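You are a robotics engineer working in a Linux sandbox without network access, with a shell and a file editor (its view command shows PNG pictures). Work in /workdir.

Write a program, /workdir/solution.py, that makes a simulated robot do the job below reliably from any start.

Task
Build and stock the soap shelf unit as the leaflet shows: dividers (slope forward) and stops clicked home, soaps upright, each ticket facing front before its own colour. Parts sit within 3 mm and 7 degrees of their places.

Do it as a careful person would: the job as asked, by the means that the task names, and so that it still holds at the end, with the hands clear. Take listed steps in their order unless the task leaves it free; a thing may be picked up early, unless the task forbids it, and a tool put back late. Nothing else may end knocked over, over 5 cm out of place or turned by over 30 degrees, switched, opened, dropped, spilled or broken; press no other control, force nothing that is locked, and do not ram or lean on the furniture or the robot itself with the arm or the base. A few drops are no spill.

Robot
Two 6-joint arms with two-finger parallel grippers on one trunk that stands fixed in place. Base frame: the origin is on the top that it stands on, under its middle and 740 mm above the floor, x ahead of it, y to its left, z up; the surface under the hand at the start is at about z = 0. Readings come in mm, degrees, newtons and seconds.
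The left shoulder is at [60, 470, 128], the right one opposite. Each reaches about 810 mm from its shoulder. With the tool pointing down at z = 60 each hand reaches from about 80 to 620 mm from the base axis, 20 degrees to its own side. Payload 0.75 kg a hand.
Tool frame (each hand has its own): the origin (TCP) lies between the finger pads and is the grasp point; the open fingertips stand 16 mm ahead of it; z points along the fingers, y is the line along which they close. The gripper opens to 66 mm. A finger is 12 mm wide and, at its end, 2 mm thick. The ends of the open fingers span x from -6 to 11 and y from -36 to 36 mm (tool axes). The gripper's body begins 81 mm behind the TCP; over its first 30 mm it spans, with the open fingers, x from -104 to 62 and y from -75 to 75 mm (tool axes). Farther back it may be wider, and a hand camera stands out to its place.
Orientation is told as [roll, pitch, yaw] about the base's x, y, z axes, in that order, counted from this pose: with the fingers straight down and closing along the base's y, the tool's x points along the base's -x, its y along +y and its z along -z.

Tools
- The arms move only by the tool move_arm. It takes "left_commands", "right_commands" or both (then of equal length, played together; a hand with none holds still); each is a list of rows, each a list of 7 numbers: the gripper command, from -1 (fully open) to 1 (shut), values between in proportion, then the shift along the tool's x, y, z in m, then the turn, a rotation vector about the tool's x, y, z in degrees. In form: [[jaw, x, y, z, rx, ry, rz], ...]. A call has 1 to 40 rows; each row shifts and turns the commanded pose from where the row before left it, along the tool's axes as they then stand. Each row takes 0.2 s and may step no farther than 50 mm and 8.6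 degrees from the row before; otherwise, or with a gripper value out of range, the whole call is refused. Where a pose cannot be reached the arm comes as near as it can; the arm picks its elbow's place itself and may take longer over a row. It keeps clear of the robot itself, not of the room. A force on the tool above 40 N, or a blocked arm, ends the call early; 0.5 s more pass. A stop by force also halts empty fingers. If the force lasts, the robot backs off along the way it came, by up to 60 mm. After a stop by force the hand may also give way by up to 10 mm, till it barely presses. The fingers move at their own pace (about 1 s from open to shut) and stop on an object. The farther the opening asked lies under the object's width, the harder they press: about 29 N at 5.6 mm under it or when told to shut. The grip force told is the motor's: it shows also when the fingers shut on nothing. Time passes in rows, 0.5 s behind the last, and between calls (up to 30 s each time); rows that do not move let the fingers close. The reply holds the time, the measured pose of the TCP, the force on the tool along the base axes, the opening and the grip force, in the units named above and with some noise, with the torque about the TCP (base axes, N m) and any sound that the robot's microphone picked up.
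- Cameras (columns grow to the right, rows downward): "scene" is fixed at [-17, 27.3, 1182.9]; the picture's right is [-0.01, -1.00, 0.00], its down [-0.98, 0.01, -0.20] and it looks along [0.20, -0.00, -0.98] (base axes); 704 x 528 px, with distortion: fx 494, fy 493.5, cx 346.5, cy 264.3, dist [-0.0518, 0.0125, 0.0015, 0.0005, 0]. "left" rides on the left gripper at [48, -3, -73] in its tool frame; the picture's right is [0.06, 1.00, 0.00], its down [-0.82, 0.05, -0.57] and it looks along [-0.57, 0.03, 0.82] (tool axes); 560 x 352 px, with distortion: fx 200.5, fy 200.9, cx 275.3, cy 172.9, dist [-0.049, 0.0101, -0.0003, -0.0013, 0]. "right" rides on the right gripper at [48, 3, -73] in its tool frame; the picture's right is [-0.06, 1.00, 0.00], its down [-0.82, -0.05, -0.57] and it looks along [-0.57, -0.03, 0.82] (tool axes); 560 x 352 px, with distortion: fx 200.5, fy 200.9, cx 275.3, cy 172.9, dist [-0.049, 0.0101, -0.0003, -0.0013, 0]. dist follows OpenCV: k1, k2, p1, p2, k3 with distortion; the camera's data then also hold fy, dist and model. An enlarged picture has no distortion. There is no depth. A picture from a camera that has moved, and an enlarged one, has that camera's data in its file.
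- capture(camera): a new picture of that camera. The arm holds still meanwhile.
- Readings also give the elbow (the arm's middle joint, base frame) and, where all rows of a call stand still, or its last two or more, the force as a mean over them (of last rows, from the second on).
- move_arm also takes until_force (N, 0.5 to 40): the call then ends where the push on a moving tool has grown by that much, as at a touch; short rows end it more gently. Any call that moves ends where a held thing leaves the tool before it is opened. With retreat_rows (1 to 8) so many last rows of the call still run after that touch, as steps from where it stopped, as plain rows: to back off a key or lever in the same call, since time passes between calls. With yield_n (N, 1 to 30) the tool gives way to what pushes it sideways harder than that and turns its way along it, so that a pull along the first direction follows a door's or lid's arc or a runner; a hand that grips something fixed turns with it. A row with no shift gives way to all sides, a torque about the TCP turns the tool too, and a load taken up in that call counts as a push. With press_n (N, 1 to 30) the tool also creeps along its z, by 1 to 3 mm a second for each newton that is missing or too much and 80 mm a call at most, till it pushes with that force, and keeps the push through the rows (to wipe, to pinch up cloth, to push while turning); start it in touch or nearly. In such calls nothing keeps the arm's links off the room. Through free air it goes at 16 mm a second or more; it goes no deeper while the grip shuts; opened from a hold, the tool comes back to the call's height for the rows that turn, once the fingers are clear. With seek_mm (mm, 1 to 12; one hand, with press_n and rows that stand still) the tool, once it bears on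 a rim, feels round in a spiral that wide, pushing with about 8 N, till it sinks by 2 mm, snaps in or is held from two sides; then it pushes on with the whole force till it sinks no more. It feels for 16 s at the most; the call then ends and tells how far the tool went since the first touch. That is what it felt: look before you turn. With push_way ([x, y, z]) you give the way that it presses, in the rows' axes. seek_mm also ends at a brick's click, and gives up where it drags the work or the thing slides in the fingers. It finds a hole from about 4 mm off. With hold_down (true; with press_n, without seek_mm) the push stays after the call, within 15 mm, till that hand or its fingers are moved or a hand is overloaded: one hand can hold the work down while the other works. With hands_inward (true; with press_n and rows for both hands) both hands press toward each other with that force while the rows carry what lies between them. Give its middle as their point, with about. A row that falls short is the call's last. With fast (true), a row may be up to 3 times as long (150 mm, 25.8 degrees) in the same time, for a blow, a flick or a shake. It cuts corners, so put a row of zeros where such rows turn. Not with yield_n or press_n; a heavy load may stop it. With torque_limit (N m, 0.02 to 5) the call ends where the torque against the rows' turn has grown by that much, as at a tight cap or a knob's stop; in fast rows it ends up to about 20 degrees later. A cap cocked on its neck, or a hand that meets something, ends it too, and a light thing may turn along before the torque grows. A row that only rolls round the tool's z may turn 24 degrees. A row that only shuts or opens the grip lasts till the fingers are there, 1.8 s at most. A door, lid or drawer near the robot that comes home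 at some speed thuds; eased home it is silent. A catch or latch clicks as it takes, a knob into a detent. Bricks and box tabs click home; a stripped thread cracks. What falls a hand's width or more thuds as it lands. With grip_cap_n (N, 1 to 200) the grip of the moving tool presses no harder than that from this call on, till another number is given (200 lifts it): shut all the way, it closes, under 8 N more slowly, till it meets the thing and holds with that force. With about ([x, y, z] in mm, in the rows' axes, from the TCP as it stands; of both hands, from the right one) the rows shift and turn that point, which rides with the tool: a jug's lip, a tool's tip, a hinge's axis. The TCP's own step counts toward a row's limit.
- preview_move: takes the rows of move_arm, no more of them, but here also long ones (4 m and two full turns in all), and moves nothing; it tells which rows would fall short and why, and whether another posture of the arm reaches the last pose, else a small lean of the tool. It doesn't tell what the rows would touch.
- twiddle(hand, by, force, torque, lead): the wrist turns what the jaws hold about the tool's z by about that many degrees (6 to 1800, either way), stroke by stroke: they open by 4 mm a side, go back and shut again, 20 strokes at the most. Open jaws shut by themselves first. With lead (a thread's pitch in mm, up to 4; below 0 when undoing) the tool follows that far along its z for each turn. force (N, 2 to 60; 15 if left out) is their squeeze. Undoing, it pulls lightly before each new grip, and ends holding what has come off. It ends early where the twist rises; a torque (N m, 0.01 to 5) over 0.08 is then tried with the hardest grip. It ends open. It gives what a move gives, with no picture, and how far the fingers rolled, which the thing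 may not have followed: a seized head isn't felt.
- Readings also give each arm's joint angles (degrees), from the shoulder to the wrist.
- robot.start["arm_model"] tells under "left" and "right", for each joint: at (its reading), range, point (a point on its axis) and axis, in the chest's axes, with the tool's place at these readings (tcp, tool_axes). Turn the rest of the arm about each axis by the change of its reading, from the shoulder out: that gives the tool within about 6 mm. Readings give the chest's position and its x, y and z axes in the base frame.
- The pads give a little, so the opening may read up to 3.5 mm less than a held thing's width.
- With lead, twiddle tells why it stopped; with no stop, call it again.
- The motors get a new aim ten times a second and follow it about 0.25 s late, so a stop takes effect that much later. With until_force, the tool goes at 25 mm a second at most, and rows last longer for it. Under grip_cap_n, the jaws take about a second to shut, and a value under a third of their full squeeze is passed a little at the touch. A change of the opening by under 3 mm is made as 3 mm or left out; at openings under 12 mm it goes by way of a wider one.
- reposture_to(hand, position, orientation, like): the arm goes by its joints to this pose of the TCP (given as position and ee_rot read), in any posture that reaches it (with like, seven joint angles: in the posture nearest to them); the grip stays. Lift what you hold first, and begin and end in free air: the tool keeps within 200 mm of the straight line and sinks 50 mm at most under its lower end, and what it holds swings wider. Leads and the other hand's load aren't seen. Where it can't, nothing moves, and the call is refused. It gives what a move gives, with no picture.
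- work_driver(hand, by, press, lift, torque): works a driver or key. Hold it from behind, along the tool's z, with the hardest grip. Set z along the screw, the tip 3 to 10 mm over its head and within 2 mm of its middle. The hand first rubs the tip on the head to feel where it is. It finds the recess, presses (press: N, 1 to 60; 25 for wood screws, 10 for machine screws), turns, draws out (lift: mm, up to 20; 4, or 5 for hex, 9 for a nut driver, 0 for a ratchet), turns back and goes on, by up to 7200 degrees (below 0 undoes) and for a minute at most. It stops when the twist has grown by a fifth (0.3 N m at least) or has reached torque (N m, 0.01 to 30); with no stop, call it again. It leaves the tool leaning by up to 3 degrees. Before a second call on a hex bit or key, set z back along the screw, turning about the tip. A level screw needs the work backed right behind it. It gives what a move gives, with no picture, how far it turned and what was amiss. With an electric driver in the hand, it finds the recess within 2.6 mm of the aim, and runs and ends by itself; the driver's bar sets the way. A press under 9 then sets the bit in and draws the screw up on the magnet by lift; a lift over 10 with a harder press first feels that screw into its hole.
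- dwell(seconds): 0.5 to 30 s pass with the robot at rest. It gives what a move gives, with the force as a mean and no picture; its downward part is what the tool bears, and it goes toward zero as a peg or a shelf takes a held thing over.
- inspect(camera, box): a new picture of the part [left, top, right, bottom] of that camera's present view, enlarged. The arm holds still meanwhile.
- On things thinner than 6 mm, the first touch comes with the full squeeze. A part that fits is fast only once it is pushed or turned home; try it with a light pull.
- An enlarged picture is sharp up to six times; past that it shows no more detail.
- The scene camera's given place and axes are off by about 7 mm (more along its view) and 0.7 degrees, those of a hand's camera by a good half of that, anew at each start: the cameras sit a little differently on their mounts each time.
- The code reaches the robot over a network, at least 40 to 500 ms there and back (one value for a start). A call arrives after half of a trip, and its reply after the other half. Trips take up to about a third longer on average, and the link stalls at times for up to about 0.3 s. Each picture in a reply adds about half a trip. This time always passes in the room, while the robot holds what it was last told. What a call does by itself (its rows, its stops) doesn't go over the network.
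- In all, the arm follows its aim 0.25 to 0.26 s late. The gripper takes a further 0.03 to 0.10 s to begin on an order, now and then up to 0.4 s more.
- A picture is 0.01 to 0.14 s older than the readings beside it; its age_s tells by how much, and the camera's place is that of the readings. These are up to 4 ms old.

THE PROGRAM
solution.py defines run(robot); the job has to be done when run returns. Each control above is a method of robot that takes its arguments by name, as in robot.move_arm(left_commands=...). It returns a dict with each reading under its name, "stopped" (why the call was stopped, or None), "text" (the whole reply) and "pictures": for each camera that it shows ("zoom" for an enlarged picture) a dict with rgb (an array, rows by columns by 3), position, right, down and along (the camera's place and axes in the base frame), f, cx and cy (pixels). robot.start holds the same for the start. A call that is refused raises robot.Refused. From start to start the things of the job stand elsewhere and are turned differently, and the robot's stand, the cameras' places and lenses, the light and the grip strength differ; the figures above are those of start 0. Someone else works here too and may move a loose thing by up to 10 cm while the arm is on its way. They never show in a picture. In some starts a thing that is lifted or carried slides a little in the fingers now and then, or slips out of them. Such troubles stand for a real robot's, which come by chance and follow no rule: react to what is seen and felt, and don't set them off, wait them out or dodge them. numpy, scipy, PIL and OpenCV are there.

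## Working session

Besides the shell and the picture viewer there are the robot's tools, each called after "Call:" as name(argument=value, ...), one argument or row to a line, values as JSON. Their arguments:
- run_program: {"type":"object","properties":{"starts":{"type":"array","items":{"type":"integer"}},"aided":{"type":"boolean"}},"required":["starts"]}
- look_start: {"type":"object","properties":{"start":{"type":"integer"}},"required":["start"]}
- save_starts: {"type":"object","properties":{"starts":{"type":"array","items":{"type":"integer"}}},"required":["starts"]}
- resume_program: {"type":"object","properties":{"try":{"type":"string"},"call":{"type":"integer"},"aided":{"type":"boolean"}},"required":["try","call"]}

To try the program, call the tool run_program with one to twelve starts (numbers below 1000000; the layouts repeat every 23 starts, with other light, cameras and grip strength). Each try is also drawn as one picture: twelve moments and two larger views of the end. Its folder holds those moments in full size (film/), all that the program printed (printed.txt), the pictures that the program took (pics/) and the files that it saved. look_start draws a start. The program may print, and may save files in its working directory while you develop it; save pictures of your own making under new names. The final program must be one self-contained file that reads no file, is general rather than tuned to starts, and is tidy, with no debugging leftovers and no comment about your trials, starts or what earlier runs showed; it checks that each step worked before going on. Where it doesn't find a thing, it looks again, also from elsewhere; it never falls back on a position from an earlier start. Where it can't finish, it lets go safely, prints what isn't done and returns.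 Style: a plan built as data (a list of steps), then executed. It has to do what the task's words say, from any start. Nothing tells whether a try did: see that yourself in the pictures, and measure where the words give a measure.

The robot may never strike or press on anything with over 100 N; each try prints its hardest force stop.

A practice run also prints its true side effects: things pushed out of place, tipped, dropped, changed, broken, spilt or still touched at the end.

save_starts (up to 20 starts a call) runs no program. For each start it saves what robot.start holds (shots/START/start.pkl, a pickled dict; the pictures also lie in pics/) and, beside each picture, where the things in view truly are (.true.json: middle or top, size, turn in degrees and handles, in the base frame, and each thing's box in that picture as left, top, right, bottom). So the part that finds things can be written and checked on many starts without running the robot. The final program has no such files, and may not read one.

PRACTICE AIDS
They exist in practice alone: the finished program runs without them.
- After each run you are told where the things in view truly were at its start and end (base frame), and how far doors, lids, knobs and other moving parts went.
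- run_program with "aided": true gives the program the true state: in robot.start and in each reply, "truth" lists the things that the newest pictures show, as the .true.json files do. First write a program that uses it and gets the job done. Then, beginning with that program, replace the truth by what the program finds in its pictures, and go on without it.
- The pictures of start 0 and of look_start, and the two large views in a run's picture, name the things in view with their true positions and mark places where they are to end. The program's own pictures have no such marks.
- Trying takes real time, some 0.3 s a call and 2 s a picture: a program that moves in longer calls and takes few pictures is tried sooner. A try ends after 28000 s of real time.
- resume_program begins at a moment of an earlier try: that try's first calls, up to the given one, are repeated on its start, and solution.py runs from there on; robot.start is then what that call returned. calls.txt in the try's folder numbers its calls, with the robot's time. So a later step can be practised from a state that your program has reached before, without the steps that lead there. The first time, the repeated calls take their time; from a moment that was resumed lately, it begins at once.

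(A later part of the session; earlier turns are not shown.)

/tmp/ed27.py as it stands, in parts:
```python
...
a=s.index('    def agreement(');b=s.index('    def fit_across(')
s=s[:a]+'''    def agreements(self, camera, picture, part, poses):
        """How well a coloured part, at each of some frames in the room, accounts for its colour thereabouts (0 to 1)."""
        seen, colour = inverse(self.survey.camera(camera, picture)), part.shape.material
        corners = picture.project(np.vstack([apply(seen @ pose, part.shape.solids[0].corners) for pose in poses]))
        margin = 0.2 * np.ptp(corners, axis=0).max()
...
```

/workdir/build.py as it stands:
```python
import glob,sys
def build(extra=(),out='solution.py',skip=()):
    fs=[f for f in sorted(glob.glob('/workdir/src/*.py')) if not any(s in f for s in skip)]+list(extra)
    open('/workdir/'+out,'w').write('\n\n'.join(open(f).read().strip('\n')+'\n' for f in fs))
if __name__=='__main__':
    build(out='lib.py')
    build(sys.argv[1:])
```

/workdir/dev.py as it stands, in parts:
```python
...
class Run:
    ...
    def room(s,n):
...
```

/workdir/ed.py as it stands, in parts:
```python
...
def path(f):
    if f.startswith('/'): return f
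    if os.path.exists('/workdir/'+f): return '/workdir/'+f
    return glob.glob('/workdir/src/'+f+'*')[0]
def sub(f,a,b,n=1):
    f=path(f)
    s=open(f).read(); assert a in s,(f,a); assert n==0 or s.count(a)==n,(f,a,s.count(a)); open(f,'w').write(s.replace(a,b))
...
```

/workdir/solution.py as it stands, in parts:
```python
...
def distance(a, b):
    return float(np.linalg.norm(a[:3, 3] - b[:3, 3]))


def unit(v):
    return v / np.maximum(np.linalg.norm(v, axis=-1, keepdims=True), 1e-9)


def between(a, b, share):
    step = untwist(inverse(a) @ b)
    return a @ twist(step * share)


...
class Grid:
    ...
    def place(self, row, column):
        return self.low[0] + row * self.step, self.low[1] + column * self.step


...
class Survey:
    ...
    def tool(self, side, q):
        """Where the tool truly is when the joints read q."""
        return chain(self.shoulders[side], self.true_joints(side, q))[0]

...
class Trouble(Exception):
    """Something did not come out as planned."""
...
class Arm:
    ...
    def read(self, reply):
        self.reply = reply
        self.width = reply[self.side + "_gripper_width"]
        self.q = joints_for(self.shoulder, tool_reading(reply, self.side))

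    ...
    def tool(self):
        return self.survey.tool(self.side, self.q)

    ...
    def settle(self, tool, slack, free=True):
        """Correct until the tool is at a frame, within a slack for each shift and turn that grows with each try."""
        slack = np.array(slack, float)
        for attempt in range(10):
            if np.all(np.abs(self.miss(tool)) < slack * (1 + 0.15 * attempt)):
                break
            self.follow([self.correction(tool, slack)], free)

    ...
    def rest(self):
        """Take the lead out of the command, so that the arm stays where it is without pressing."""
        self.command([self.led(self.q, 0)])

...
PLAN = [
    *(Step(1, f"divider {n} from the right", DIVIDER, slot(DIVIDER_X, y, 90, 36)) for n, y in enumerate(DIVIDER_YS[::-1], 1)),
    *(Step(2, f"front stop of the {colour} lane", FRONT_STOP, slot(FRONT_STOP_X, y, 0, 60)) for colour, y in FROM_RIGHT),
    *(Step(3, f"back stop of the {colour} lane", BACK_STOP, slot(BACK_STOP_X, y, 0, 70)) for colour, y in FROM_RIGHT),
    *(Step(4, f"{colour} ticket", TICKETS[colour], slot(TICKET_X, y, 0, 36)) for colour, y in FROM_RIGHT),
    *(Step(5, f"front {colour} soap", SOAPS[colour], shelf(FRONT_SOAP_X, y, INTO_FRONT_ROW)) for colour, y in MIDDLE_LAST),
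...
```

```bash
cd /workdir && ls runs | tail -3 && grep -n "STEP\|HOP\|CORRUPT\|TROUBLE\|RECOVER\|LOSE\|SEEK\|ONWARD\|NOT SHOWN\|REVIEW\|END\|!!" runs/031_start71/log.txt | cut -c1-190
```

```text
029_start79
030_start62
031_start71
1:   0   787 STEP pink ticket
3:   1   787 CORRUPT rack (30, -35, 5)
4:   1   787 HOP right rack [  0. -64.] -> base [-57.1   0. ] 3/14/10 yaw 90 0.49
7:   3   794 TROUBLE take the rack is not where it was
8:   3   794 RECOVER
14:  11   801 HOP left rack [  0. -64.] -> base [-57.1   0. ] 3/14/10 yaw -90 0.93
61:  50   869 STEP END pink ticket
62:  50   869 STEP green ticket
64:  51   869 CORRUPT base (-25, 30, 4)
65:  51   869 HOP left rack [0. 0.] -> base [-57.1  64. ] 3/14/-0 yaw -90 0.03
79:  65   894 TROUBLE look the base is not where it was
80:  65   894 RECOVER
86:  73   903 ONWARD left -> base [-57.1  64. ]
102:  86   930 STEP END green ticket
103:  86   930 STEP front orange soap
105:  88   937 HOP right table [ 331.  -439.7] -> base [-12. -64.] 54/17/-0 yaw 180 0.44
106:  88   937 CORRUPT soap (18, 0, 0)
107:  88   937 HOP right table [ 349.  -439.7] -> base [-12. -64.] 54/17/-0 yaw 180 0.44
142: 114   979 STEP END front orange soap
143: 114   979 STEP front green soap
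145: 116   985 HOP right table [ 373.2 -343.1] -> base [-12.  64.] 54/17/-0 yaw 180 0.25
146: 116   985 CORRUPT soap (-40, 40, 20)
147: 116   985 HOP right table [ 333.2 -303.1] -> base [-12.  64.] 54/17/-0 yaw 180 0.22
150: 118   990 NOT SHOWN 0.06 0.08
151: 118   990 LOSE Sgreen table [ 333.2 -303.1    0. ]
156: 119   990 TROUBLE take a soap is not where it was
157: 119   990 RECOVER
162: 126   997 HOP right table [ 376.2 -343.2] -> base [-12.  64.] 54/17/5 yaw 180 0.38
197: 152  1051 STEP END front green soap
198: 152  1051 STEP front pink soap
200: 154  1057 HOP right table [ 303.1 -285.2] -> base [-12.   0.] 27/17/-0 yaw 90 0.83
201: 154  1057 CORRUPT soap (-70, -60, 0)
202: 154  1057 HOP right table [ 233.1 -345.2] -> base [-12.   0.] 27/17/-0 yaw 90 0.84
205: 156  1064 NOT SHOWN 0.07 0.00
206: 156  1064 LOSE Spink table [ 233.1 -345.2    0. ]
214: 157  1064 TROUBLE take a soap is not where it was
215: 157  1064 RECOVER
223: 165  1072 HOP right table [ 307.9 -284.5] -> base [-12.   0.] 27/17/5 yaw 90 0.98
258: 192  1119 STEP END front pink soap
259: 192  1119 STEP back orange soap
261: 194  1126 HOP right table [427.  -66.4] -> base [ 16.7 -64. ] 54/17/-0 yaw 180 0.48
262: 194  1126 CORRUPT soap (8, 10, 15)
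263: 194  1126 HOP right table [435.  -56.4] -> base [ 16.7 -64. ] 54/17/-0 yaw 180 1.01
298: 218  1167 STEP END back orange soap
299: 218  1167 STEP back green soap
301: 220  1172 HOP right table [ 177.9 -262.8] -> base [16.7 64. ] 54/17/-0 yaw 0 0.71
302: 220  1172 CORRUPT soap (0, 35, 0)
303: 220  1172 HOP right table [ 177.9 -227.8] -> base [16.7 64. ] 54/17/-0 yaw 0 0.68
306: 222  1181 NOT SHOWN 0.28 0.38
307: 222  1181 LOSE Sgreen table [ 177.9 -227.8    0. ]
315: 223  1181 TROUBLE take a soap is not where it was
316: 223  1181 RECOVER
321: 230  1190 HOP right table [ 182.  -261.7] -> base [16.7 64. ] 54/17/5 yaw 180 1.13
356: 255  1248 STEP END back green soap
357: 255  1248 STEP back pink soap
359: 257  1254 HOP right table [  80.7 -113.1] -> base [16.7  0. ] 54/6/-0 yaw 0 4.06
360: 257  1254 CORRUPT soap (30, -10, 40)
361: 257  1254 HOP right table [ 110.7 -123.1] -> base [16.7  0. ] 54/6/-0 yaw 0 3.93
364: 259  1262 NOT SHOWN 0.15 0.51
365: 259  1262 LOSE Spink table [ 110.7 -123.1    0. ]
370: 260  1262 TROUBLE take a soap is not where it was
371: 260  1262 RECOVER
376: 267  1270 HOP right table [  85.7 -111.7] -> base [16.7  0. ] 54/6/5 yaw 0 4.29
412: 295  1323 HOP right base [13.9 -1.5] -> base [16.7  0. ] 54/4/-0 yaw 0 15.44
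443: 315  1354 STEP END back pink soap
460: 319  1360 REVIEW [('fo', -0.1, 1.7), ('fg', -0.3, 0.2), ('fp', -0.4, 0.3), ('bo', -0.1, 0.3), ('bg', -0.7, -0.5), ('bp', 0.4, 0.4)]
461: 320  1366 END real 572 cpu 89
```

View /workdir/runs/031_start71/film.png

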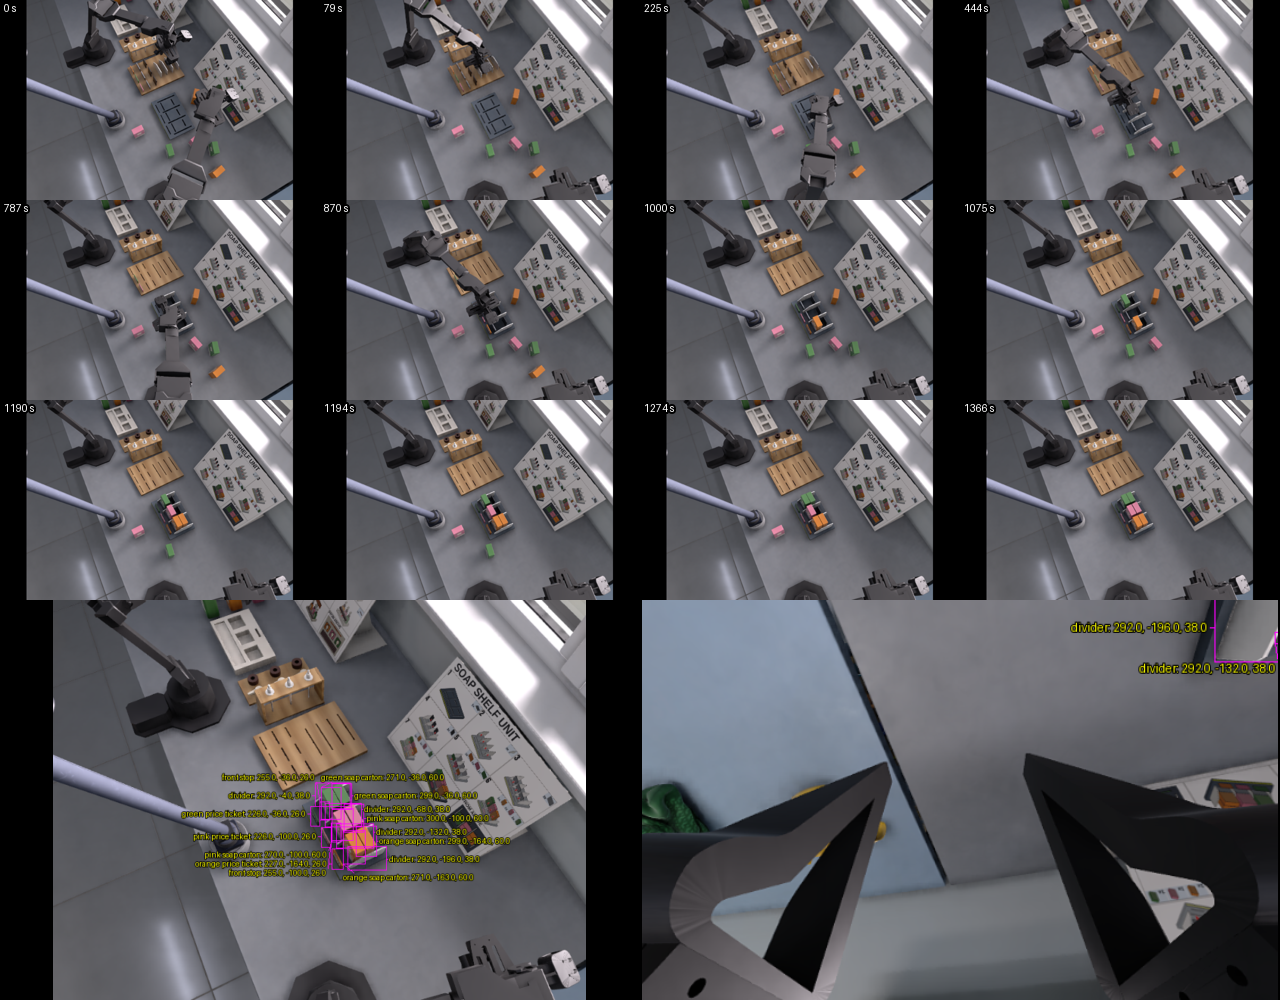

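```bash
cd /workdir && sed -n 14,61p runs/031_start71/log.txt | cut -c1-170; echo ...; sed -n 376,443p runs/031_start71/log.txt | cut -c1-170
```

```text
  11   801 HOP left rack [  0. -64.] -> base [-57.1   0. ] 3/14/10 yaw -90 0.93
  12   814   travel [ 0.9 -0.5  2.1  0.  -0.1 -0.1]
  13   814   fit left rack [-0.1  0.   0.   0.   0.   0. ] 227 1.00
  14   816   go [ 0.1  2.3 -0.1  0.  -0.1  0.4]
  15   816   fit left rack [ 0.2 -0.1 -0.1  0.1  0.   0. ] 208 1.00
  15   816   settle 0 [-0.2  1.4  0.2  0.  -0.2  0.3] -> [-0.2  1.4  0.2  0.  -0.2  0.3]
  16   818   go [-0.3  0.4 -0.5  0.1  0.1 -0.2]
  17   818   fit left rack [-0.1 -0.1 -0.3  0.1  0.   0. ] 149 0.99
  17   818   settle 0 [-0.6 -0.2 -0.2  0.   0.1 -0.2] -> [-0.6 -0.2 -0.2  0.   0.1 -0.2]
  20   822   jaw 0 2.00 27.80 [-0.2 -0.2 -0.2  0.  -0.1  0. ]
  21   824   go [-0.8  0.   0.8  0.   0.3  0. ]
  21   824   held [ 0.   0.2 -0.4  0.   0.   0. ]
  22   830   travel [-1.  -0.4  7.3 -0.5 -0.1  0.2]
  23   830   fit left base [ 0.1  0.4 -0.1  0.2  0.1  0. ] 391 0.48
  24   832   go [-0.9  2.9 -6.7  0.8  0.1  0.2]
  25   832   fit left base [0.  0.  0.  0.2 0.1 0. ] 368 0.44
  27   836   settle 2 [-1.3  2.3 -6.1  0.7  0.2  0.2] -> [-1.3  0.5  0.6  0.1 -0.2  0.1]
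  28   837   go [-1.3  2.  -5.4  0.5 -0.1  0. ]
  29   838   push 5 [ 0.4 -0.3  0.4  0.1  0.1  0. ] [-3.4  4.3  7.7]
  30   838   fit left base [ 0.   0.4 -0.2  0.1  0.   0. ] 300 0.45
  30   838   height 7.42 -> 7.60
  31   840   seat False (0, 0) 8.01
  32   842   go [-3.   1.1 -2.3  0.3  0.2 -0.4]
  33   843   go [-2.2  0.6 -1.3  0.2  0.  -0.1]
  36   850   fit left base [ 0.2  0.2 -0.2  0.2 -0.1  0.1] 421 0.45
  38   850   fit right base [-0.4  0.2 -0.1  0.1  0.  -0.1] 1550 0.71
  38   850    side ticket [-0.5  0.8  0.4  1.2  0.1  0.1] 88 0.99 0.99 
  38   850    side ticket [-0.5  0.8  0.5  1.4  0.1  0.1] 89 1.00 0.99 
  38   850    side ticket [-0.5  4.5  1.1 11.6  0.1  0.3] 82 0.93 0.82 
  38   850    side ticket [ -0.4  -3.2   0.9 -10.    0.1   0.1] 86 0.96 0.96 
  38   850    side ticket [0.  2.9 5.4 2.5 0.  0. ] 14 0.14 0.17 
  38   850    side ticket [-0.1 -4.   6.2 -4.1  0.   0. ] 21 0.19 0.26 
  38   850   ACROSS ticket [0. 0. 0. 0. 0. 0.] 
  40   857   fit left base [ 0.   0.2 -0.2  0.2  0.1  0. ] 426 0.47
  41   859   go [-1.5  0.5 -3.4  0.4  0.2  0. ]
  42   859   fit left base [-0.2  0.4  0.2  0.2  0.2  0. ] 353 0.47
  43   861   settle 1 [-1.1 -1.3  0.  -0.2  0.   0. ] -> [-0.6  0.7 -1.2  0.2  0.   0. ]
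  44   863   go [-0.3  0.9 -3.4  0.2 -0.1  0. ]
  45   864   push 5 [ 1.2 -0.4  3.   0.1  0.1  0.1] [ 1.1 -7.   5.1]
  46   864   fit left base [-0.1 -0.1  0.1  0.1  0.  -0.1] 307 0.50
  46   864   height 2.73 -> 2.65
  47   866   seat True (0, 0) 3.05
  48   867   jaw 13 12.90 0.10 [ 0.2  0.5 -0.8  0.   0.   0.1]
  49   869   go [-0.1  1.  -1.4  0.2 -0.1 -0.1]
  50   869   fit left base [0.2 0.  0.  0.2 0.  0. ] 539 0.48
  50   869   part ticket [-0.1 -0.5  1.1 -1.7  0.3  0.2] 77 0.91 0.80 
  50   869   put [0. 0. 0. 0. 0. 0.]
  50   869 STEP END pink ticket
...
 267  1270 HOP right table [  85.7 -111.7] -> base [16.7  0. ] 54/6/5 yaw 0 4.29
 268  1282   travel [-0.8  0.5  0.4 -0.3  0.1  0. ]
 269  1282   part soap [-0.1  0.2  1.1 -0.1  0.   0. ] 344 1.00 1.00 
 270  1284   go [-0.7 -1.5 -0.9 -0.3  0.1  0. ]
 271  1284   part soap [ 0.2 -0.1  0.6 -0.1 -0.1 -0.1] 342 0.99 0.95 
 272  1285   settle 1 [-0.8 -2.1 -1.1 -0.2  0.2  0. ] -> [-0.2  0.1 -1.8  0.2 -0.1  0. ]
 273  1287   go [ 0.4 -1.4 -2.3 -0.1  0.   0.1]
 274  1287   part soap [ 0.3  0.1  0.5 -0.1  0.   0. ] 341 1.00 0.98 
 275  1288   settle 1 [ 0.4 -2.  -2.1  0.   0.1  0.2] -> [0.1 0.5 0.  0.7 0.  0.1]
 278  1292   jaw 0 53.70 10.00 [-0.3  0.1 -0.3  0.   0.   0. ]
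 279  1294   go [ 0.3 -0.3  2.   0.1  0.2  0. ]
 279  1294   held [ 1.7  0.  -0.1  0.  -0.8  0. ]
 280  1301   travel [-0.5  0.6 -0.4 -0.1  0.3 -0.1]
 281  1301   fit right base [-0.4 -0.3  0.   0.   0.4 -0.1] 888 0.68
 281  1301   hold 53.7 [-1.3  0.5  0.   0.2  0.6 -0.6] 0.2s 
 282  1304   go [-0.8  0.8  1.5  0.2 -0.1 -0.3]
 283  1304   fit right base [-0.3 -0.1  0.   0.   0.3  0.1] 916 0.60
 283  1304   hold 53.7 [-0.4  0.   0.2  0.   0.2  0.3] 0.2s 
 283  1304   settle 0 [-0.1  1.   1.3  0.3 -0.4 -0.3] -> [-0.1  1.   1.3  0.3 -0.4 -0.3]
 284  1306   go [ 0.2 -0.3 -1.9  0.1  0.   0.1]
 285  1306   fit right base [ 0.2 -0.1 -0.1  0.   0.2  0. ] 853 0.58
 285  1306   hold 53.7 [-0.3  0.1  0.1  0.1  0.1  0.2] 0.1s 
 286  1309   go [ 0.   0.2  0.2 -0.1 -0.2  0.1]
 287  1309   fit right base [ 0.   0.3 -0.2  0.   0.1  0. ] 807 0.60
 287  1309   hold 53.7 [-0.2  0.1  0.1  0.   0.1  0. ] 0.1s 
 288  1312   go [ 0.1 -0.1 -0.9 -0.2 -0.1  0.2]
 289  1312   fit right base [-0.2  0.2  0.1  0.   0.1  0. ] 802 0.60
 289  1312   hold 53.7 [-0.2 -0.2 -0.1  0.   0.   0. ] 0.1s 
 289  1312   settle 0 [ 0.1 -0.2 -0.6 -0.2 -0.1  0.3] -> [ 0.1 -0.2 -0.6 -0.2 -0.1  0.3]
 290  1314   seat True (0, 0) 1.30
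 291  1316   jaw 57 56.80 0.00 [ 0.8 -0.6 -0.1  0.2  0.3  0. ]
 292  1317   go [-0.2 -0.8  1.2 -0.2 -0.1  0.2]
 293  1317   fit right base [0.  0.  0.  0.1 0.1 0. ] 882 0.54
 293  1317   part soap [-2.7 -1.5  0.9  0.   0.   0.2] 96 0.83 0.64 
 293  1317   put [-2.8 -1.5  0.   0.   0.   0.2]
 295  1323 soaps []
 295  1323 HOP right base [13.9 -1.5] -> base [16.7  0. ] 54/4/-0 yaw 0 15.44
 296  1331   travel [ 1.1  1.2 -0.7  0.  -0.1  0.2]
 297  1331   fit right base [-0.5  0.1 -0.3  0.   0.3  0. ] 964 0.54
 297  1331   part soap [ 0.5 -0.1  0.8  0.   0.   0.2] 60 0.80 0.65 
 298  1333   go [ 0.9 -0.3 -2.2 -0.2  0.3  0.4]
 299  1333   fit right base [-0.4  0.1  0.1  0.   0.2  0. ] 919 0.56
 299  1333   part soap [ 0.1  0.   0.6  0.   0.  -0.1] 61 0.82 0.70 
 299  1333   settle 0 [ 0.9 -0.3 -1.8 -0.1  0.2  0.4] -> [ 0.9 -0.3 -1.8 -0.1  0.2  0.4]
 300  1336   go [-0.4 -0.5 -1.7 -0.2  0.2  0.2]
 301  1336   fit right base [-0.6  0.1 -0.2  0.   0.2  0. ] 870 0.59
 301  1336   part soap [0.2 0.  0.3 0.  0.  0.2] 62 0.85 0.79 
 301  1336   settle 0 [ 0.2  0.  -1.2 -0.1  0.1  0.4] -> [ 0.2  0.  -1.2 -0.1  0.1  0.4]
 304  1340   jaw 0 53.70 10.50 [-0.5  0.4 -0.4 -0.1 -0.1  0. ]
 305  1342   go [-0.8 -0.2  2.   0.   0.   0. ]
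 305  1342   held [-0.2  0.  -0.9  0.   0.1  0. ]
 306  1342   fit right base [-0.1  0.1 -0.1  0.   0.2  0. ] 845 0.59
 306  1342   hold 53.7 [-0.3  0.1  0.   0.   0.3  0. ] 0.1s 
 307  1344   go [-0.3 -0.5  0.1 -0.2  0.1 -0.2]
 308  1344   fit right base [0.  0.2 0.  0.  0.1 0. ] 878 0.62
 308  1344   hold 53.7 [-0.2  0.  -0.1  0.   0.2  0.1] 0.1s 
 308  1344   settle 0 [-0.1 -0.6  0.2 -0.1 -0.3 -0.2] -> [-0.1 -0.6  0.2 -0.1 -0.3 -0.2]
 309  1347   go [-0.3 -0.7 -0.3  0.   0.  -0.1]
 310  1347   fit right base [ 0.  -0.1 -0.1  0.   0.2  0. ] 814 0.55
 310  1347   hold 53.7 [-0.1 -0.1 -0.1  0.   0.   0. ] 0.1s 
 310  1347   settle 0 [-0.4 -0.7 -0.4  0.   0.1 -0.1] -> [-0.4 -0.7 -0.4  0.   0.1 -0.1]
 311  1348   seat True (0, 0) 1.19
 313  1352   jaw 57 58.80 0.10 [ 0.  -0.2 -0.3  0.1  0.1  0. ]
 314  1354   go [-0.5 -0.3  0.8 -0.1  0.1  0. ]
 315  1354   fit right base [ 0.2 -0.1 -0.1  0.   0.2  0. ] 1024 0.58
 315  1354   part soap [0.1 0.5 0.5 0.  0.  0.2] 105 0.90 0.87 
 315  1354   put [0.1 0.5 0.  0.  0.  0.2]
 315  1354 STEP END back pink soap
```

```bash
cd /workdir && sed -n 30,70p runs/030_start62/log.txt | cut -c1-170; grep -h "held" runs/029_start*/log.txt | awk '{gsub(/[\[\]]/,""); print $4,$5,$6,$7,$8,$9}' | sort -k3 -n | sed -n '1,6p;$p'
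```

```text
  23   553   go [-0.1  0.2 -0.1 -0.2 -0.2  0.1]
  24   553   fit left base [ 0.1 -0.3 -0.2 -0.2 -0.1  0. ] 636 0.63
  24   553   settle 0 [ 0.3  0.2  0.2 -0.3  0.   0.2] -> [ 0.3  0.2  0.2 -0.3  0.   0.2]
  25   555   go [ 0.1 -0.1 -0.4 -0.2 -0.1  0.1]
  26   556   push 5 [-0.1  0.   1.3  0.   0.   0. ] [-3.5  7.6  6.6]
  27   556   fit left base [ 0.1 -0.3  0.  -0.2 -0.1  0. ] 578 0.68
  27   556   height 1.57 -> 1.23
  28   559   !! None snap []
  28   559   push 12 [0.3 0.3 0.  0.1 0.  0. ] [ 3.3 -7.5 15.9]
  29   560   seat True (0, 0) 0.48
  30   562   jaw 13 12.80 0.10 [0.  0.  0.1 0.  0.  0. ]
  31   564   go [ 0.1  0.   2.9 -0.3  0.   0.1]
  31   564   put [0. 0. 0. 0. 0. 0.]
  31   564 STEP END front stop of the green lane
  31   564 STEP back stop of the orange lane
  32   564 soaps [('g', 413, -131, 35), ('g', 52, -131, 115), ('p', 413, -36, 49), ('p', 176, -290, 129), ('o', 397, -283, 163), ('o', 268, -269, 27)]
  32   564 HOP right rack [ 80. -64.] -> base [ 33.2 -64. ] 4/14/16 yaw 90 2.48
  34   580   travel [ 0.6 -1.1 -1.4 -0.8  0.5  0. ]
  35   580   fit right rack [ 0.  -0.5 -0.5 -0.1 -0.1  0. ] 800 0.86
  36   582   go [ 0.4 -1.5  5.5  0.1  0.1  0.1]
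  37   582   fit right rack [ 0.  -0.1 -0.1  0.   0.   0. ] 734 0.91
  38   584   settle 1 [ 1.  -1.   7.   0.3  0.1  0. ] -> [ 0.  -1.6 -1.3  0.1  0.5  0.5]
  39   586   go [-0.3 -1.4  0.  -0.2  0.   0.1]
  40   586   fit right rack [-0.1  0.  -0.1  0.   0.   0. ] 673 0.89
  42   589   settle 2 [ 0.2 -1.  -0.1 -0.1  0.1  0.1] -> [-0.1 -0.3 -1.6  0.2  0.2  0.1]
  45   593   jaw 0 2.80 33.30 [-0.3  0.1  1.   0.1 -0.2  0.1]
  46   595   go [ 0.7 -1.9  2.  -0.2 -0.1  0.3]
  46   595   held [ 0.  -1.6 -7.2 -0.1  0.   0. ]
  47   600   travel [ 0.7  1.   1.7 -0.1 -0.1 -0.1]
  48   600   fit right base [ 0.1 -0.2 -0.1  0.  -0.1  0. ] 974 0.69
  49   604   go [ 1.2 -0.1  0.9  0.1 -0.3  0.1]
  50   604   fit right base [ 0.   0.3 -0.2  0.  -0.1  0. ] 733 0.76
  52   607   settle 2 [ 1.8  0.5  1.4  0.2 -0.3  0. ] -> [ 0.7  0.2  1.3  0.  -0.1 -0.1]
  53   609   go [ 0.3 -0.3  1.1 -0.2  0.   0. ]
  54   610   push 5 [ 0.6  0.   0.9 -0.1 -0.2  0.1] [ 4.3  2.4 13.4]
  55   610   fit right base [ 0.1  0.2 -0.1  0.1  0.  -0.1] 719 0.72
  55   610   height 0.40 -> 0.36
  56   612   push 12 [-0.2 -0.3  0.2 -0.1 -0.2 -0.1] [ 4.6  5.2 19.5]
  57   614   !! None snap []
  57   614   push 18 [ 0.6 -0.4  0.8  0.   0.   0. ] [ 6.1  5.3 25. ]
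  58   615   seat True (0, 0) -0.60
0. -1.4 -5.3 -0.2 0. 0.
0. -3.4 -3.5 -0.5 0. 0.
0. -0.7 -3.4 -0.2 0. 0.
-1.9 0. -2.7 0. 0.7 0.
0. -0.2 -2.6 0.2 0. 0.
-0.6 0. -2.5 0. 0.3 0.
0. -1.2 2.7 -0.3 0. 0.
```

```bash
cd /workdir && cat > /tmp/r1.py <<'EOF'
import sys,pickle;sys.path.insert(0,'/workdir')
from lib import *
np.set_printoptions(precision=2,suppress=True,linewidth=170)
L=pickle.load(open('runs/030_start62/log.pkl','rb'))
for n in range(36,47):
    name,k,c,s=L[n]
    if name=='move_arm':
        rows=np.array(k['right_commands'])
        print(n,'pos',np.array(c['right_position']),'q',np.array(c['right_joint angles']),'cmd',rows[:,1:4].sum(0)*1000,rows[:,4:].sum(0),len(rows),np.array(c['right_ft_force']))
    else: print(n,name,s['arms']['right']['q'],s['arms']['right']['aim']-s['arms']['right']['q']);print(s['arms']['right']['leads'].T)
EOF
python3 /tmp/r1.py
```

```text
36 pos [279.4 114.6  83.7] q [ 67.5  52.7   0.   34.7   6.3  78.2 -25.6] cmd [10.14 -0.17 23.73] [-0.63  1.06  0.36] 3 [2.9 6.5 3.8]
37 capture [ 67.47  52.51  34.97   6.28  78.1  -25.58] [-0.31 -0.54 -0.09  0.3   0.09 -0.36]
[[ 0.11  0.46  0.44  0.13  0.11  0.21]
 [ 0.    0.08  0.    0.    0.01  0.  ]
 [ 0.   -0.14 -0.11 -0.59 -0.35  0.  ]
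 [-0.06 -0.1  -0.11 -0.04 -0.11 -0.01]]
38 pos [279.7 114.6  90.8] q [ 67.6  52.8   0.   33.2   5.7  79.4 -24.9] cmd [ -8.53  -0.82 -20.7 ] [ 1.36 -1.35  0.03] 2 [ -4.9 -13.7  -5.4]
39 pos [280.  114.2  63.5] q [ 67.3  52.1   0.   39.8   6.7  73.5 -26.3] cmd [ 6.51  0.27 16.43] [-0.31 -1.09 -0.28] 5 [10.1 26.9  1. ]
40 capture [ 67.32  51.94  40.     6.69  73.36 -26.21] [-0.19 -3.04  0.33  0.1  -0.19 -0.35]
[[ 0.11  0.48  0.46  0.13  0.12  0.19]
 [ 0.    0.09  0.    0.    0.01  0.  ]
 [ 0.   -0.15 -0.11 -0.59 -0.33  0.  ]
 [-0.06 -0.14  0.02 -0.04 -0.07 -0.04]]
41 pos [280.  114.   66.3] q [ 67.4  52.    0.   39.4   6.3  73.9 -26.1] cmd [ 3.87  1.06 10.68] [-0.15  1.24  0.13] 1 [ -5.1 -14.   -4.3]
42 pos [279.7 113.2  65.1] q [ 67.4  52.    0.   39.6   6.2  74.  -26.1] cmd [1.68 1.13 1.7 ] [-0.12  0.33  0.1 ] 2 [-0.3 -1.6 -1.9]
43 pos [279.8 114.1  71.1] q [ 67.5  52.    0.   38.4   6.2  74.9 -26.1] cmd [-2.28 -0.76 -2.64] [ 0.09 -0.35 -0.08] 1 [ -7.3 -17.8  -4.2]
44 pos [279.8 114.7  70.2] q [ 67.4  52.    0.   38.7   6.3  74.5 -26.1] cmd [0. 0. 0.] [0. 0. 0.] 2 [ 7.5 18.9  6.2]
45 pos [279.7 114.7  70.2] q [ 67.4  52.    0.   38.7   6.3  74.4 -26.1] cmd [0. 0. 0.] [0. 0. 0.] 2 [ 7.2 16.1  5.7]
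46 pos [279.2 116.5  86.2] q [ 67.5  52.5   0.   34.8   6.2  77.7 -25.3] cmd [ -4.28  -0.54 -10.32] [-0.13  0.54  0.16] 6 [-10.2 -22.9  -4. ]
```

```bash
cd /workdir && for d in runs/024_* runs/026_* runs/029_*; do python3 - "$d" <<'EOF'
import sys,re,numpy as np
d=sys.argv[1];S={}
for l in open(d+'/log.txt'):
    m=re.search(r'fit (\w+) (\w+) \[.*\] (\d+) ([\d.]+)',l)
    if m: S.setdefault((m[1]=='scene',m[2]),[]).append(float(m[4]))
print(d[5:],' '.join('%s%s %.2f/%.2f/%.2f'%('S' if k[0] else 'H',k[1],*np.percentile(v,[0,5,50])) for k,v in sorted(S.items())))
EOF
done
```

```text
024_start37 Hbase 0.39/0.43/0.59 Hrack 0.71/0.82/0.93 Sbase 0.70/0.70/0.70 Srack 0.86/0.86/0.86
024_start39 Hbase 0.52/0.54/0.67 Hrack 0.81/0.88/0.95 Sbase 0.68/0.69/0.77 Srack 0.87/0.88/0.93
024_start40 Hbase 0.45/0.52/0.65 Hrack 0.64/0.70/0.87 Sbase 0.94/0.94/0.94 Srack 0.86/0.86/0.86
024_start46 Hbase 0.47/0.53/0.71 Hrack 0.63/0.72/0.93 Sbase 0.66/0.66/0.66 Srack 0.86/0.87/0.97
024_start47 Hbase 0.25/0.55/0.64 Hrack 0.86/0.86/0.94 Sbase 0.87/0.87/0.87 Srack 0.88/0.88/0.88
024_start48 Hbase 0.49/0.53/0.64 Hrack 0.66/0.68/0.88 Sbase 0.69/0.69/0.69 Srack 0.87/0.87/0.87
024_start49 Hbase 0.48/0.52/0.62 Hrack 0.76/0.81/0.93 Sbase 0.75/0.75/0.75 Srack 0.87/0.87/0.87
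024_start50 Hbase 0.48/0.53/0.62 Hrack 0.79/0.81/0.94 Sbase 0.77/0.77/0.77 Srack 0.86/0.86/0.86
024_start51 Hbase 0.46/0.53/0.61 Hrack 0.69/0.77/0.93 Sbase 0.97/0.97/0.97 Srack 0.84/0.84/0.84
024_start52 Hbase 0.46/0.55/0.66 Hrack 0.86/0.88/0.95 Sbase 0.65/0.66/0.76 Srack 0.88/0.89/0.94
024_start53 Hbase 0.47/0.52/0.62 Hrack 0.61/0.76/0.88 Sbase 0.87/0.87/0.87 Srack 0.85/0.85/0.85
024_start54 Hbase 0.31/0.53/0.64 Hrack 0.78/0.79/0.89 Sbase 0.82/0.82/0.82 Srack 0.85/0.85/0.85
026_start41 Hbase 0.48/0.53/0.61 Hrack 0.75/0.80/0.92 Sbase 0.67/0.67/0.67 Srack 0.86/1.00/1.00
026_start42 Hbase 0.34/0.47/0.61 Hrack 0.65/0.81/0.91 Sbase 0.78/0.78/0.78 Srack 0.85/0.85/0.85
026_start55 Hbase 0.43/0.48/0.59 Hrack 0.65/0.76/0.88 Sbase 0.90/0.90/0.90 Srack 0.87/0.87/0.87
026_start56 Hbase 0.47/0.55/0.63 Hrack 0.83/0.85/0.93 Sbase 0.72/0.72/0.72 Srack 0.87/0.87/0.87
026_start57 Hbase 0.04/0.30/0.62 Hrack 0.78/0.82/0.90 Sbase 0.46/0.47/0.49 Srack 0.86/0.93/0.94
026_start58 Hbase 0.34/0.52/0.67 Hrack 0.84/0.86/0.95 Sbase 0.93/0.93/0.93 Srack 0.88/0.88/0.88
026_start59 Hbase 0.45/0.51/0.64 Hrack 0.76/0.77/0.88 Sbase 0.75/0.75/0.75 Srack 0.84/0.84/0.84
026_start60 Hbase 0.49/0.53/0.66 Hrack 0.83/0.84/0.91 Sbase 0.83/0.83/0.83 Srack 0.88/0.88/0.88
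026_start61 Hbase 0.48/0.53/0.62 Hrack 0.81/0.84/0.91 Sbase 0.84/0.84/0.84 Srack 0.89/0.89/0.89
026_start62 Hbase 0.45/0.54/0.71 Hrack 0.84/0.84/0.93 Sbase 0.72/0.72/0.72 Srack 0.90/0.96/0.97
026_start63 Hbase 0.42/0.51/0.68 Hrack 0.84/0.84/0.90 Sbase 0.70/0.71/0.78 Srack 0.86/0.86/0.91
026_start69 Hbase 0.24/0.55/0.65 Hrack 0.64/0.66/0.92 Sbase 0.64/0.64/0.65 Srack 0.89/0.99/1.00
029_start64 Hbase 0.51/0.52/0.66 Hrack 0.69/0.72/0.86 Sbase 0.91/0.91/0.91 Srack 0.87/0.87/0.87
029_start65 Hbase 0.44/0.49/0.58 Hrack 0.69/0.78/0.92 Sbase 0.96/0.96/0.96 Srack 0.87/0.87/0.87
029_start70 Hbase 0.28/0.46/0.60 Hrack 0.70/0.76/0.85 Sbase 0.77/0.77/0.77 Srack 0.89/0.89/0.89
029_start71 Hbase 0.41/0.47/0.63 Hrack 0.81/0.81/0.94 Sbase 0.96/0.96/0.96 Srack 0.84/0.84/0.84
029_start72 Hbase 0.47/0.54/0.64 Hrack 0.65/0.82/0.93 Sbase 0.86/0.86/0.86 Srack 0.88/0.88/0.88
029_start73 Hbase 0.47/0.52/0.62 Hrack 0.73/0.76/0.91 Sbase 0.98/0.98/0.98 Srack 0.87/0.87/0.87
029_start74 Hbase 0.52/0.55/0.65 Hrack 0.80/0.83/0.93 Sbase 0.85/0.85/0.85 Srack 0.86/0.86/0.86
029_start75 Hbase 0.50/0.56/0.65 Hrack 0.77/0.83/0.93 Sbase 0.84/0.84/0.84 Srack 0.87/0.87/0.87
029_start76 Hbase 0.47/0.53/0.65 Hrack 0.84/0.86/0.91 Sbase 0.65/0.66/0.77 Srack 0.86/0.87/0.93
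029_start77 Hbase 0.31/0.50/0.66 Hrack 0.81/0.82/0.94 Sbase 0.64/0.65/0.70 Srack 0.87/0.88/0.94
029_start78 Hbase 0.43/0.49/0.63 Hrack 0.79/0.83/0.93 Sbase 0.99/0.99/0.99 Srack 0.88/0.88/0.88
029_start79 Hbase 0.48/0.55/0.68 Hrack 0.72/0.74/0.90 Sbase 0.98/0.98/0.98 Srack 0.87/0.87/0.87
```

```bash
cd /workdir && cat ed.py && cat > /tmp/e10.py <<'EOF'
import sys;sys.path.insert(0,'/workdir')
from ed import sub
sub('g_arm','''    def set_jaw(self, opening, **options):''','''    def halt_at(self, tool, slack, free=True):
        """Settle at a tool frame and rest there; anew if the joints creep as they come to rest."""
        for _ in range(3):
            self.settle(tool, slack, free)
            settled = self.tool
            self.rest()
            if distance(settled, self.tool) < 2.5:
                break

    def set_jaw(self, opening, **options):''')
sub('j_handling','arm.settle(pose @ grip.tool, self.AT_GRIP)','arm.halt_at(pose @ grip.tool, self.AT_GRIP)')
sub('j_handling','''        arm.rest()
        before = arm.tool
''','''        before = arm.tool
''')
sub('j_handling','''        self.arm.settle(self.tool(*self.place.way[-1]), self.AT_REST, free=False)
        self.arm.rest()
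''','''        self.arm.halt_at(self.tool(*self.place.way[-1]), self.AT_REST, free=False)
''')
sub('k_job','''        """Whether an action went through without trouble."""''','''        """Whether an action went through without trouble. A refused call or a degenerate fit counts as trouble, too."""''')
sub('k_job','''        except Trouble as trouble:
            self.trouble = trouble
        return not self.trouble
''','''        except (Trouble, self.room.robot.Refused, ValueError, cv2.error) as error:
            self.trouble = Trouble(error)
        return not self.trouble
''')
sub('a_geometry','''import collections
''','''"""Builds and stocks the soap shelf unit.

PLAN lists the leaflet's steps as data and Job works through them. For each step the planner chooses a hand, a grip
and, where one hand does not reach both the part and its place, a halt in between. The arms are soft and their readings
are off, so every grip and every insertion is led by fitting the known shapes of the things to a hand camera's picture.
"""
import collections
''')
sub('a_geometry','from scipy.optimize import least_squares\n','')
EOF
python3 /tmp/e10.py && python3 build.py && python3 - <<'EOF'
import ast,re,collections
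s=open('/workdir/solution.py').read();t=ast.parse(s)
words=collections.Counter(re.findall(r'[A-Za-z_]\w*',re.sub(r'""".*?"""','',s,flags=re.S)))
print('once:',[w for w in words if words[w]==1 and any(isinstance(n,(ast.FunctionDef,ast.ClassDef)) and n.name==w or isinstance(n,ast.Name) and n.id==w and isinstance(n.ctx,ast.Store) or isinstance(n,ast.arg) and n.arg==w or isinstance(n,ast.Attribute) and n.attr==w and isinstance(n.ctx,ast.Store) for n in ast.walk(t))])
for f in ast.walk(t):
    if isinstance(f,ast.FunctionDef):
        loads={n.id for n in ast.walk(f) if isinstance(n,ast.Name) and isinstance(n.ctx,ast.Load)}
        stores={n.id for n in ast.walk(f) if isinstance(n,ast.Name) and isinstance(n.ctx,ast.Store)}|{a.arg for a in f.args.args}
        u=stores-loads-{'_','self'}
        if u: print(f.name,u)
top={n.name for n in t.body if isinstance(n,(ast.FunctionDef,ast.ClassDef))}
for f in ast.walk(t):
    if isinstance(f,ast.FunctionDef):
        st={n.id for n in ast.walk(f) if isinstance(n,ast.Name) and isinstance(n.ctx,ast.Store)}|{a.arg for a in f.args.args}
        if st&top: print('shadows',f.name,st&top)
L=s.split('\n');print(len(L),[ (k,sum(len(l)>k for l in L)) for k in (100,110,120,125,130,140)])
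for i,l in enumerate(L,1):
    if len(l)>120: print(i,len(l),l.strip())
EOF
```

```text
import os,glob
def path(f):
    if f.startswith('/'): return f
    if os.path.exists('/workdir/'+f): return '/workdir/'+f
    return glob.glob('/workdir/src/'+f+'*')[0]
def sub(f,a,b,n=1):
    f=path(f)
    s=open(f).read(); assert a in s,(f,a); assert n==0 or s.count(a)==n,(f,a,s.count(a)); open(f,'w').write(s.replace(a,b))
def cut(f,a,b,new=''):
    """replace from the start of a up to the start of b"""
    f=path(f);s=open(f).read();assert s.count(a)==1,(f,a,s.count(a));i=s.index(a);j=s.index(b,i+len(a)) if b else len(s);open(f,'w').write(s[:i]+new+s[j:])
once: ['run']
fit_edges {'pixels'}
shadows joints_for {'hand'}
shadows visible_edges {'distance', 'outline'}
2142 [(100, 218), (110, 131), (120, 59), (125, 23), (130, 11), (140, 2)]
177 125 return {"green": ramp(green - 0.3 * np.abs(warm), 0.05, 0.2), "pink": ramp(-green - 0.12 * np.abs(warm), 0.04, 0.14),
294 121 lines = [(self.corners[i], self.corners[j]) for i in range(count) for j in range(i) if (on[i] & on[j]).sum() > 1]
359 124 DIVIDER = Shape("divider", "white", (Solid([(x, y, z) for x in (-2, 2) for y, z in DIVIDER_OUTLINE], "white"),), 4, 100, 58)
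365 124 SOAPS = {colour: Shape("soap", colour, (block((-13.3, 13.3), (-26.7, 26.7), (0.2, 83.7), colour),) + SOAP_BANDS, 27, 54, 84)
397 125 FINGER_ROOT = wedge("unsure", (-22, (-15, 18), (3.7, 20)), (-50, (-27, 28), (6.5, 37)), (-81, (-27, 28), (9, 42)), spacing=4)
503 122 keep = (seen[:, 2] > 20) & picture.holds(pixels, 4) & (np.abs(np.sum(unit(seen) * (ways @ pose[:3, :3].T), 1)) < 0.97)
546 125 slope = np.stack([np.sum((picture.project(seen + 0.01 * pose[:3, i]) - pixels) * normals, 1) for i in range(3)], 1) * 100
569 122 worth = cv2.dilate(worth, np.ones((1, 2 * int((widest / counts).max() / 1.5) + 1))) * (shares / shares.sum())[:, None]
659 122 self.mounts = {side: inverse(tool_reading(start, side)) @ Picture(start["pictures"][side]).pose for side in SIDES}
842 121 window = cv2.warpAffine(2 * image - 1, np.c_[np.eye(2), room - corner], tuple(size + 2 * room), borderValue=-0.3)
869 129 matches = [match for rests in RESTS if (match := match_soap(picture, camera, image, pixel, shape, rests))[2] is not None]
874 124 inside, near, far = (filled(polygon.mean(0) + (polygon - polygon.mean(0)) * k, picture.size) for k in (1, 1.2, 1.6))
1099 122 self.read(self.robot.reposture_to(hand=self.side, position=tool[:3, 3].tolist(), orientation=angles.tolist()))
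1149 123 rows += [(shape, x, y) for shape, x in ((FRONT_STOP, RACK_FRONT_STOP_X), (BACK_STOP, RACK_BACK_STOP_X)) for y in LANES]
1160 131 leaflet = wedge("table", (90, (foot + 54, foot + 250), (-230, 230)), (260, (foot + 156, foot + 250), (-230, 230)), spacing=1e3)
1161 125 return [(space((-50, 330), (112, 250), (0, 94)), rack), (space((-50, 330), (138, 700), (0, 122)), rack), (leaflet, base),
1259 124 return self.fit_part(camera, picture, part, carried(spread((shift, shift, rise), (lean, lean, shift)), level), pose)
1262 121 """How well a coloured part, at each of some frames in the room, accounts for its colour thereabouts (0 to 1)."""
1284 129 return fit.share > 0.4 and (part.shape.kind != "soap" or fit.share + self.agreement(camera, picture, part, fit.pose) > 1)
1294 133 return fit_edges(picture, guess, carried(doubt, pinch), placed(part.shape, HERE), scenery, self.hand_screens(side, part))
1318 131 ranks, obstacles = np.argsort(-self.agreements(side, picture, part, [tool @ guess for guess in guesses])), self.obstacles()
1319 126 likeliest = (guesses[rank] for rank in ranks if obstacles.clearance(placed(part.shape, tool @ guesses[rank]), 0) > -8)
1320 121 return max([(score + 0.15, held), *map(judged, itertools.islice(likeliest, 8))], key=lambda scored: scored[0])[1]
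1326 127 corners = [apply(self.frame_of(name), FIXTURES[name].corners), apply(self.pose_of(part), part.shape.solids[0].corners)]
1340 138 fit = max([kept] + [fit_within(4, 3, angle) for angle in (0, -12, 12, -24, 24)], key=lambda fit: fit.proof + 0.15 * (fit is kept))
1351 126 fits = [fit_edges(picture, guess, doubt, model, [BACKDROP], [], (24, 16, 10, 6, 4, 3, 2, 2), guess @ frame((x, y, 0)))
1374 123 _, match = find_base(picture, inverse(base) @ self.survey.camera(side, picture), Grid((-140, -180), (140, 180), 2),
1404 122 if not any(self.confirm_fixture(camera, wide, name, each) for each in [pose] + known * [self.frame_of(name)]):
1413 121 rays = picture.rays(np.dstack(np.meshgrid(np.arange(0.0, width, 4), np.arange(0.0, height, 4)))) @ view[:3, :3].T
1425 127 picture, best = self.zoom_on(camera, wide, shape.solids[0], guesses[0], 50) if camera == "scene" else wide, (0.9, None)
1514 146 wide, narrow = Grip(0, shape.length, 17, WIDEST, shape.length + 5, 11, 0), Grip(90, shape.thickness, 17, 48, shape.thickness + 7, 11, 0.6)
1517 138 *itertools.product((replace(kind, depth=33, release=kind.approach, cost=12) for kind in (wide, narrow)), RIGHTING_TILTS)]
1522 123 cost=kind.cost + (tilt / 16) ** 2 + min(max(-tilt, 0) / 5, 3) * (0.9 if shape.kind == "soap" else 0.3))
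1527 122 """How ill a tool frame, and the same one raised, suits an arm; inf beyond its reach. A stretched arm pushes askew."""
1543 129 return np.inf if min(tips + 3, rest + leeway, body + leeway) < 0 else 4 * (1 - min(tips / 5, tips, rest / 8, body / 16)) ** 2
1558 137 for side, grip in [(part.holder, self.room.arms[part.holder].grip)] if held else itertools.product(SIDES, grips_for(part.shape)):
1561 121 cost += crowding_cost(obstacles, pose @ grip.tool, grip.approach if taking else grip.release, 3.0 * held)
1567 124 """The costs at a place, for each of its rests. Unless it needs a firm push, a part may fall the last of its way."""
1572 131 return cheapest(Hop(part, *key, place, rest, departures[key] + cost + 3 * (self.mishaps[part, key[0]] + self.mishaps[key]))
1573 122 for rest, costs in zip(place.rests, arrivals) for key, cost in costs.items() if key in departures)
1592 128 return [Place("table", flat(*spot, yaw), *ONTO_TABLE, EITHER_FACE) for spot in self.free_spots(part) for yaw in (0, 90)]
1599 134 return [Place("table", bed, *ONTO_TABLE, (lie,)) for bed in beds if obstacles.clearance(placed(part.shape, bed @ lie), 9) > 8]
1617 124 hop = cheapest([hop] + [self.relay(part, departures[part], self.halts_for(part, slots), {place: arrivals[part]})
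1637 125 """Joint angles, if any, at which a parked hand sees the face of the plate in the other, well clear of everything."""
1639 121 plate, obstacles = self.room.pose_of(other.load), Obstacles(self.room.obstacles().bodies + other.bodies(other.q))
1646 137 if all(obstacles.clearance(arm.bodies(each), 41) > 40 for each in np.linspace(q, arm.q, 10, endpoint=False))), None)
1689 141 LOOKOUTS = (("right", 130, -60), ("right", 130, -280), ("right", 300, -400), ("right", 300, -170), ("left", 290, 40), ("left", 110, 170))
1706 123 """Cameras to search with in turn: the scene camera over the clear bench, then both from each lookout of a hand."""
1716 123 self.travel(arm, tool_at(self.room.frame_of("base")[:3, 3] + (x, y * arm.outward, z), yaw * arm.outward, tilt))
1835 122 return self.holder @ self.place.pose @ flat(*self.offset) @ frame((x, 0, z)) @ self.rest @ inverse(self.part.pose)
1884 122 """Bring the part into its place. A plate that was held up may have shifted in the fingers, so it is looked at."""
1953 126 *(Step(1, f"divider {n} from the right", DIVIDER, slot(DIVIDER_X, y, 90, 36)) for n, y in enumerate(DIVIDER_YS[::-1], 1)),
1954 121 *(Step(2, f"front stop of the {colour} lane", FRONT_STOP, slot(FRONT_STOP_X, y, 0, 60)) for colour, y in FROM_RIGHT),
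1957 123 *(Step(5, f"front {colour} soap", SOAPS[colour], shelf(FRONT_SOAP_X, y, INTO_FRONT_ROW)) for colour, y in MIDDLE_LAST),
1961 126 RACK_SLOTS = [(part.shape.kind, Place("rack", part.pose, ((0, 68), (0, 17), (0, 2)), AROUND_SLOT)) for part in racked_parts()]
2052 129 return replace(step.place, way=WITHIN_LANE, offsets=((0, 0),), rests=(flat(0, 0, 180 * round(yaw_of(part.pose) / 180)),))
2056 125 if kind == step.shape.kind and place is not step.place and not self.room.occupant(place.holder, place.pose)]
2087 122 """Go stage by stage. A step that fails is taken up again after the rest of its stage, which may be in its way."""
2107 126 shares[part], part.pose = fit.share, slid_on_level(part.pose, inverse(seen) @ fit.pose, part.shape.middle)
```

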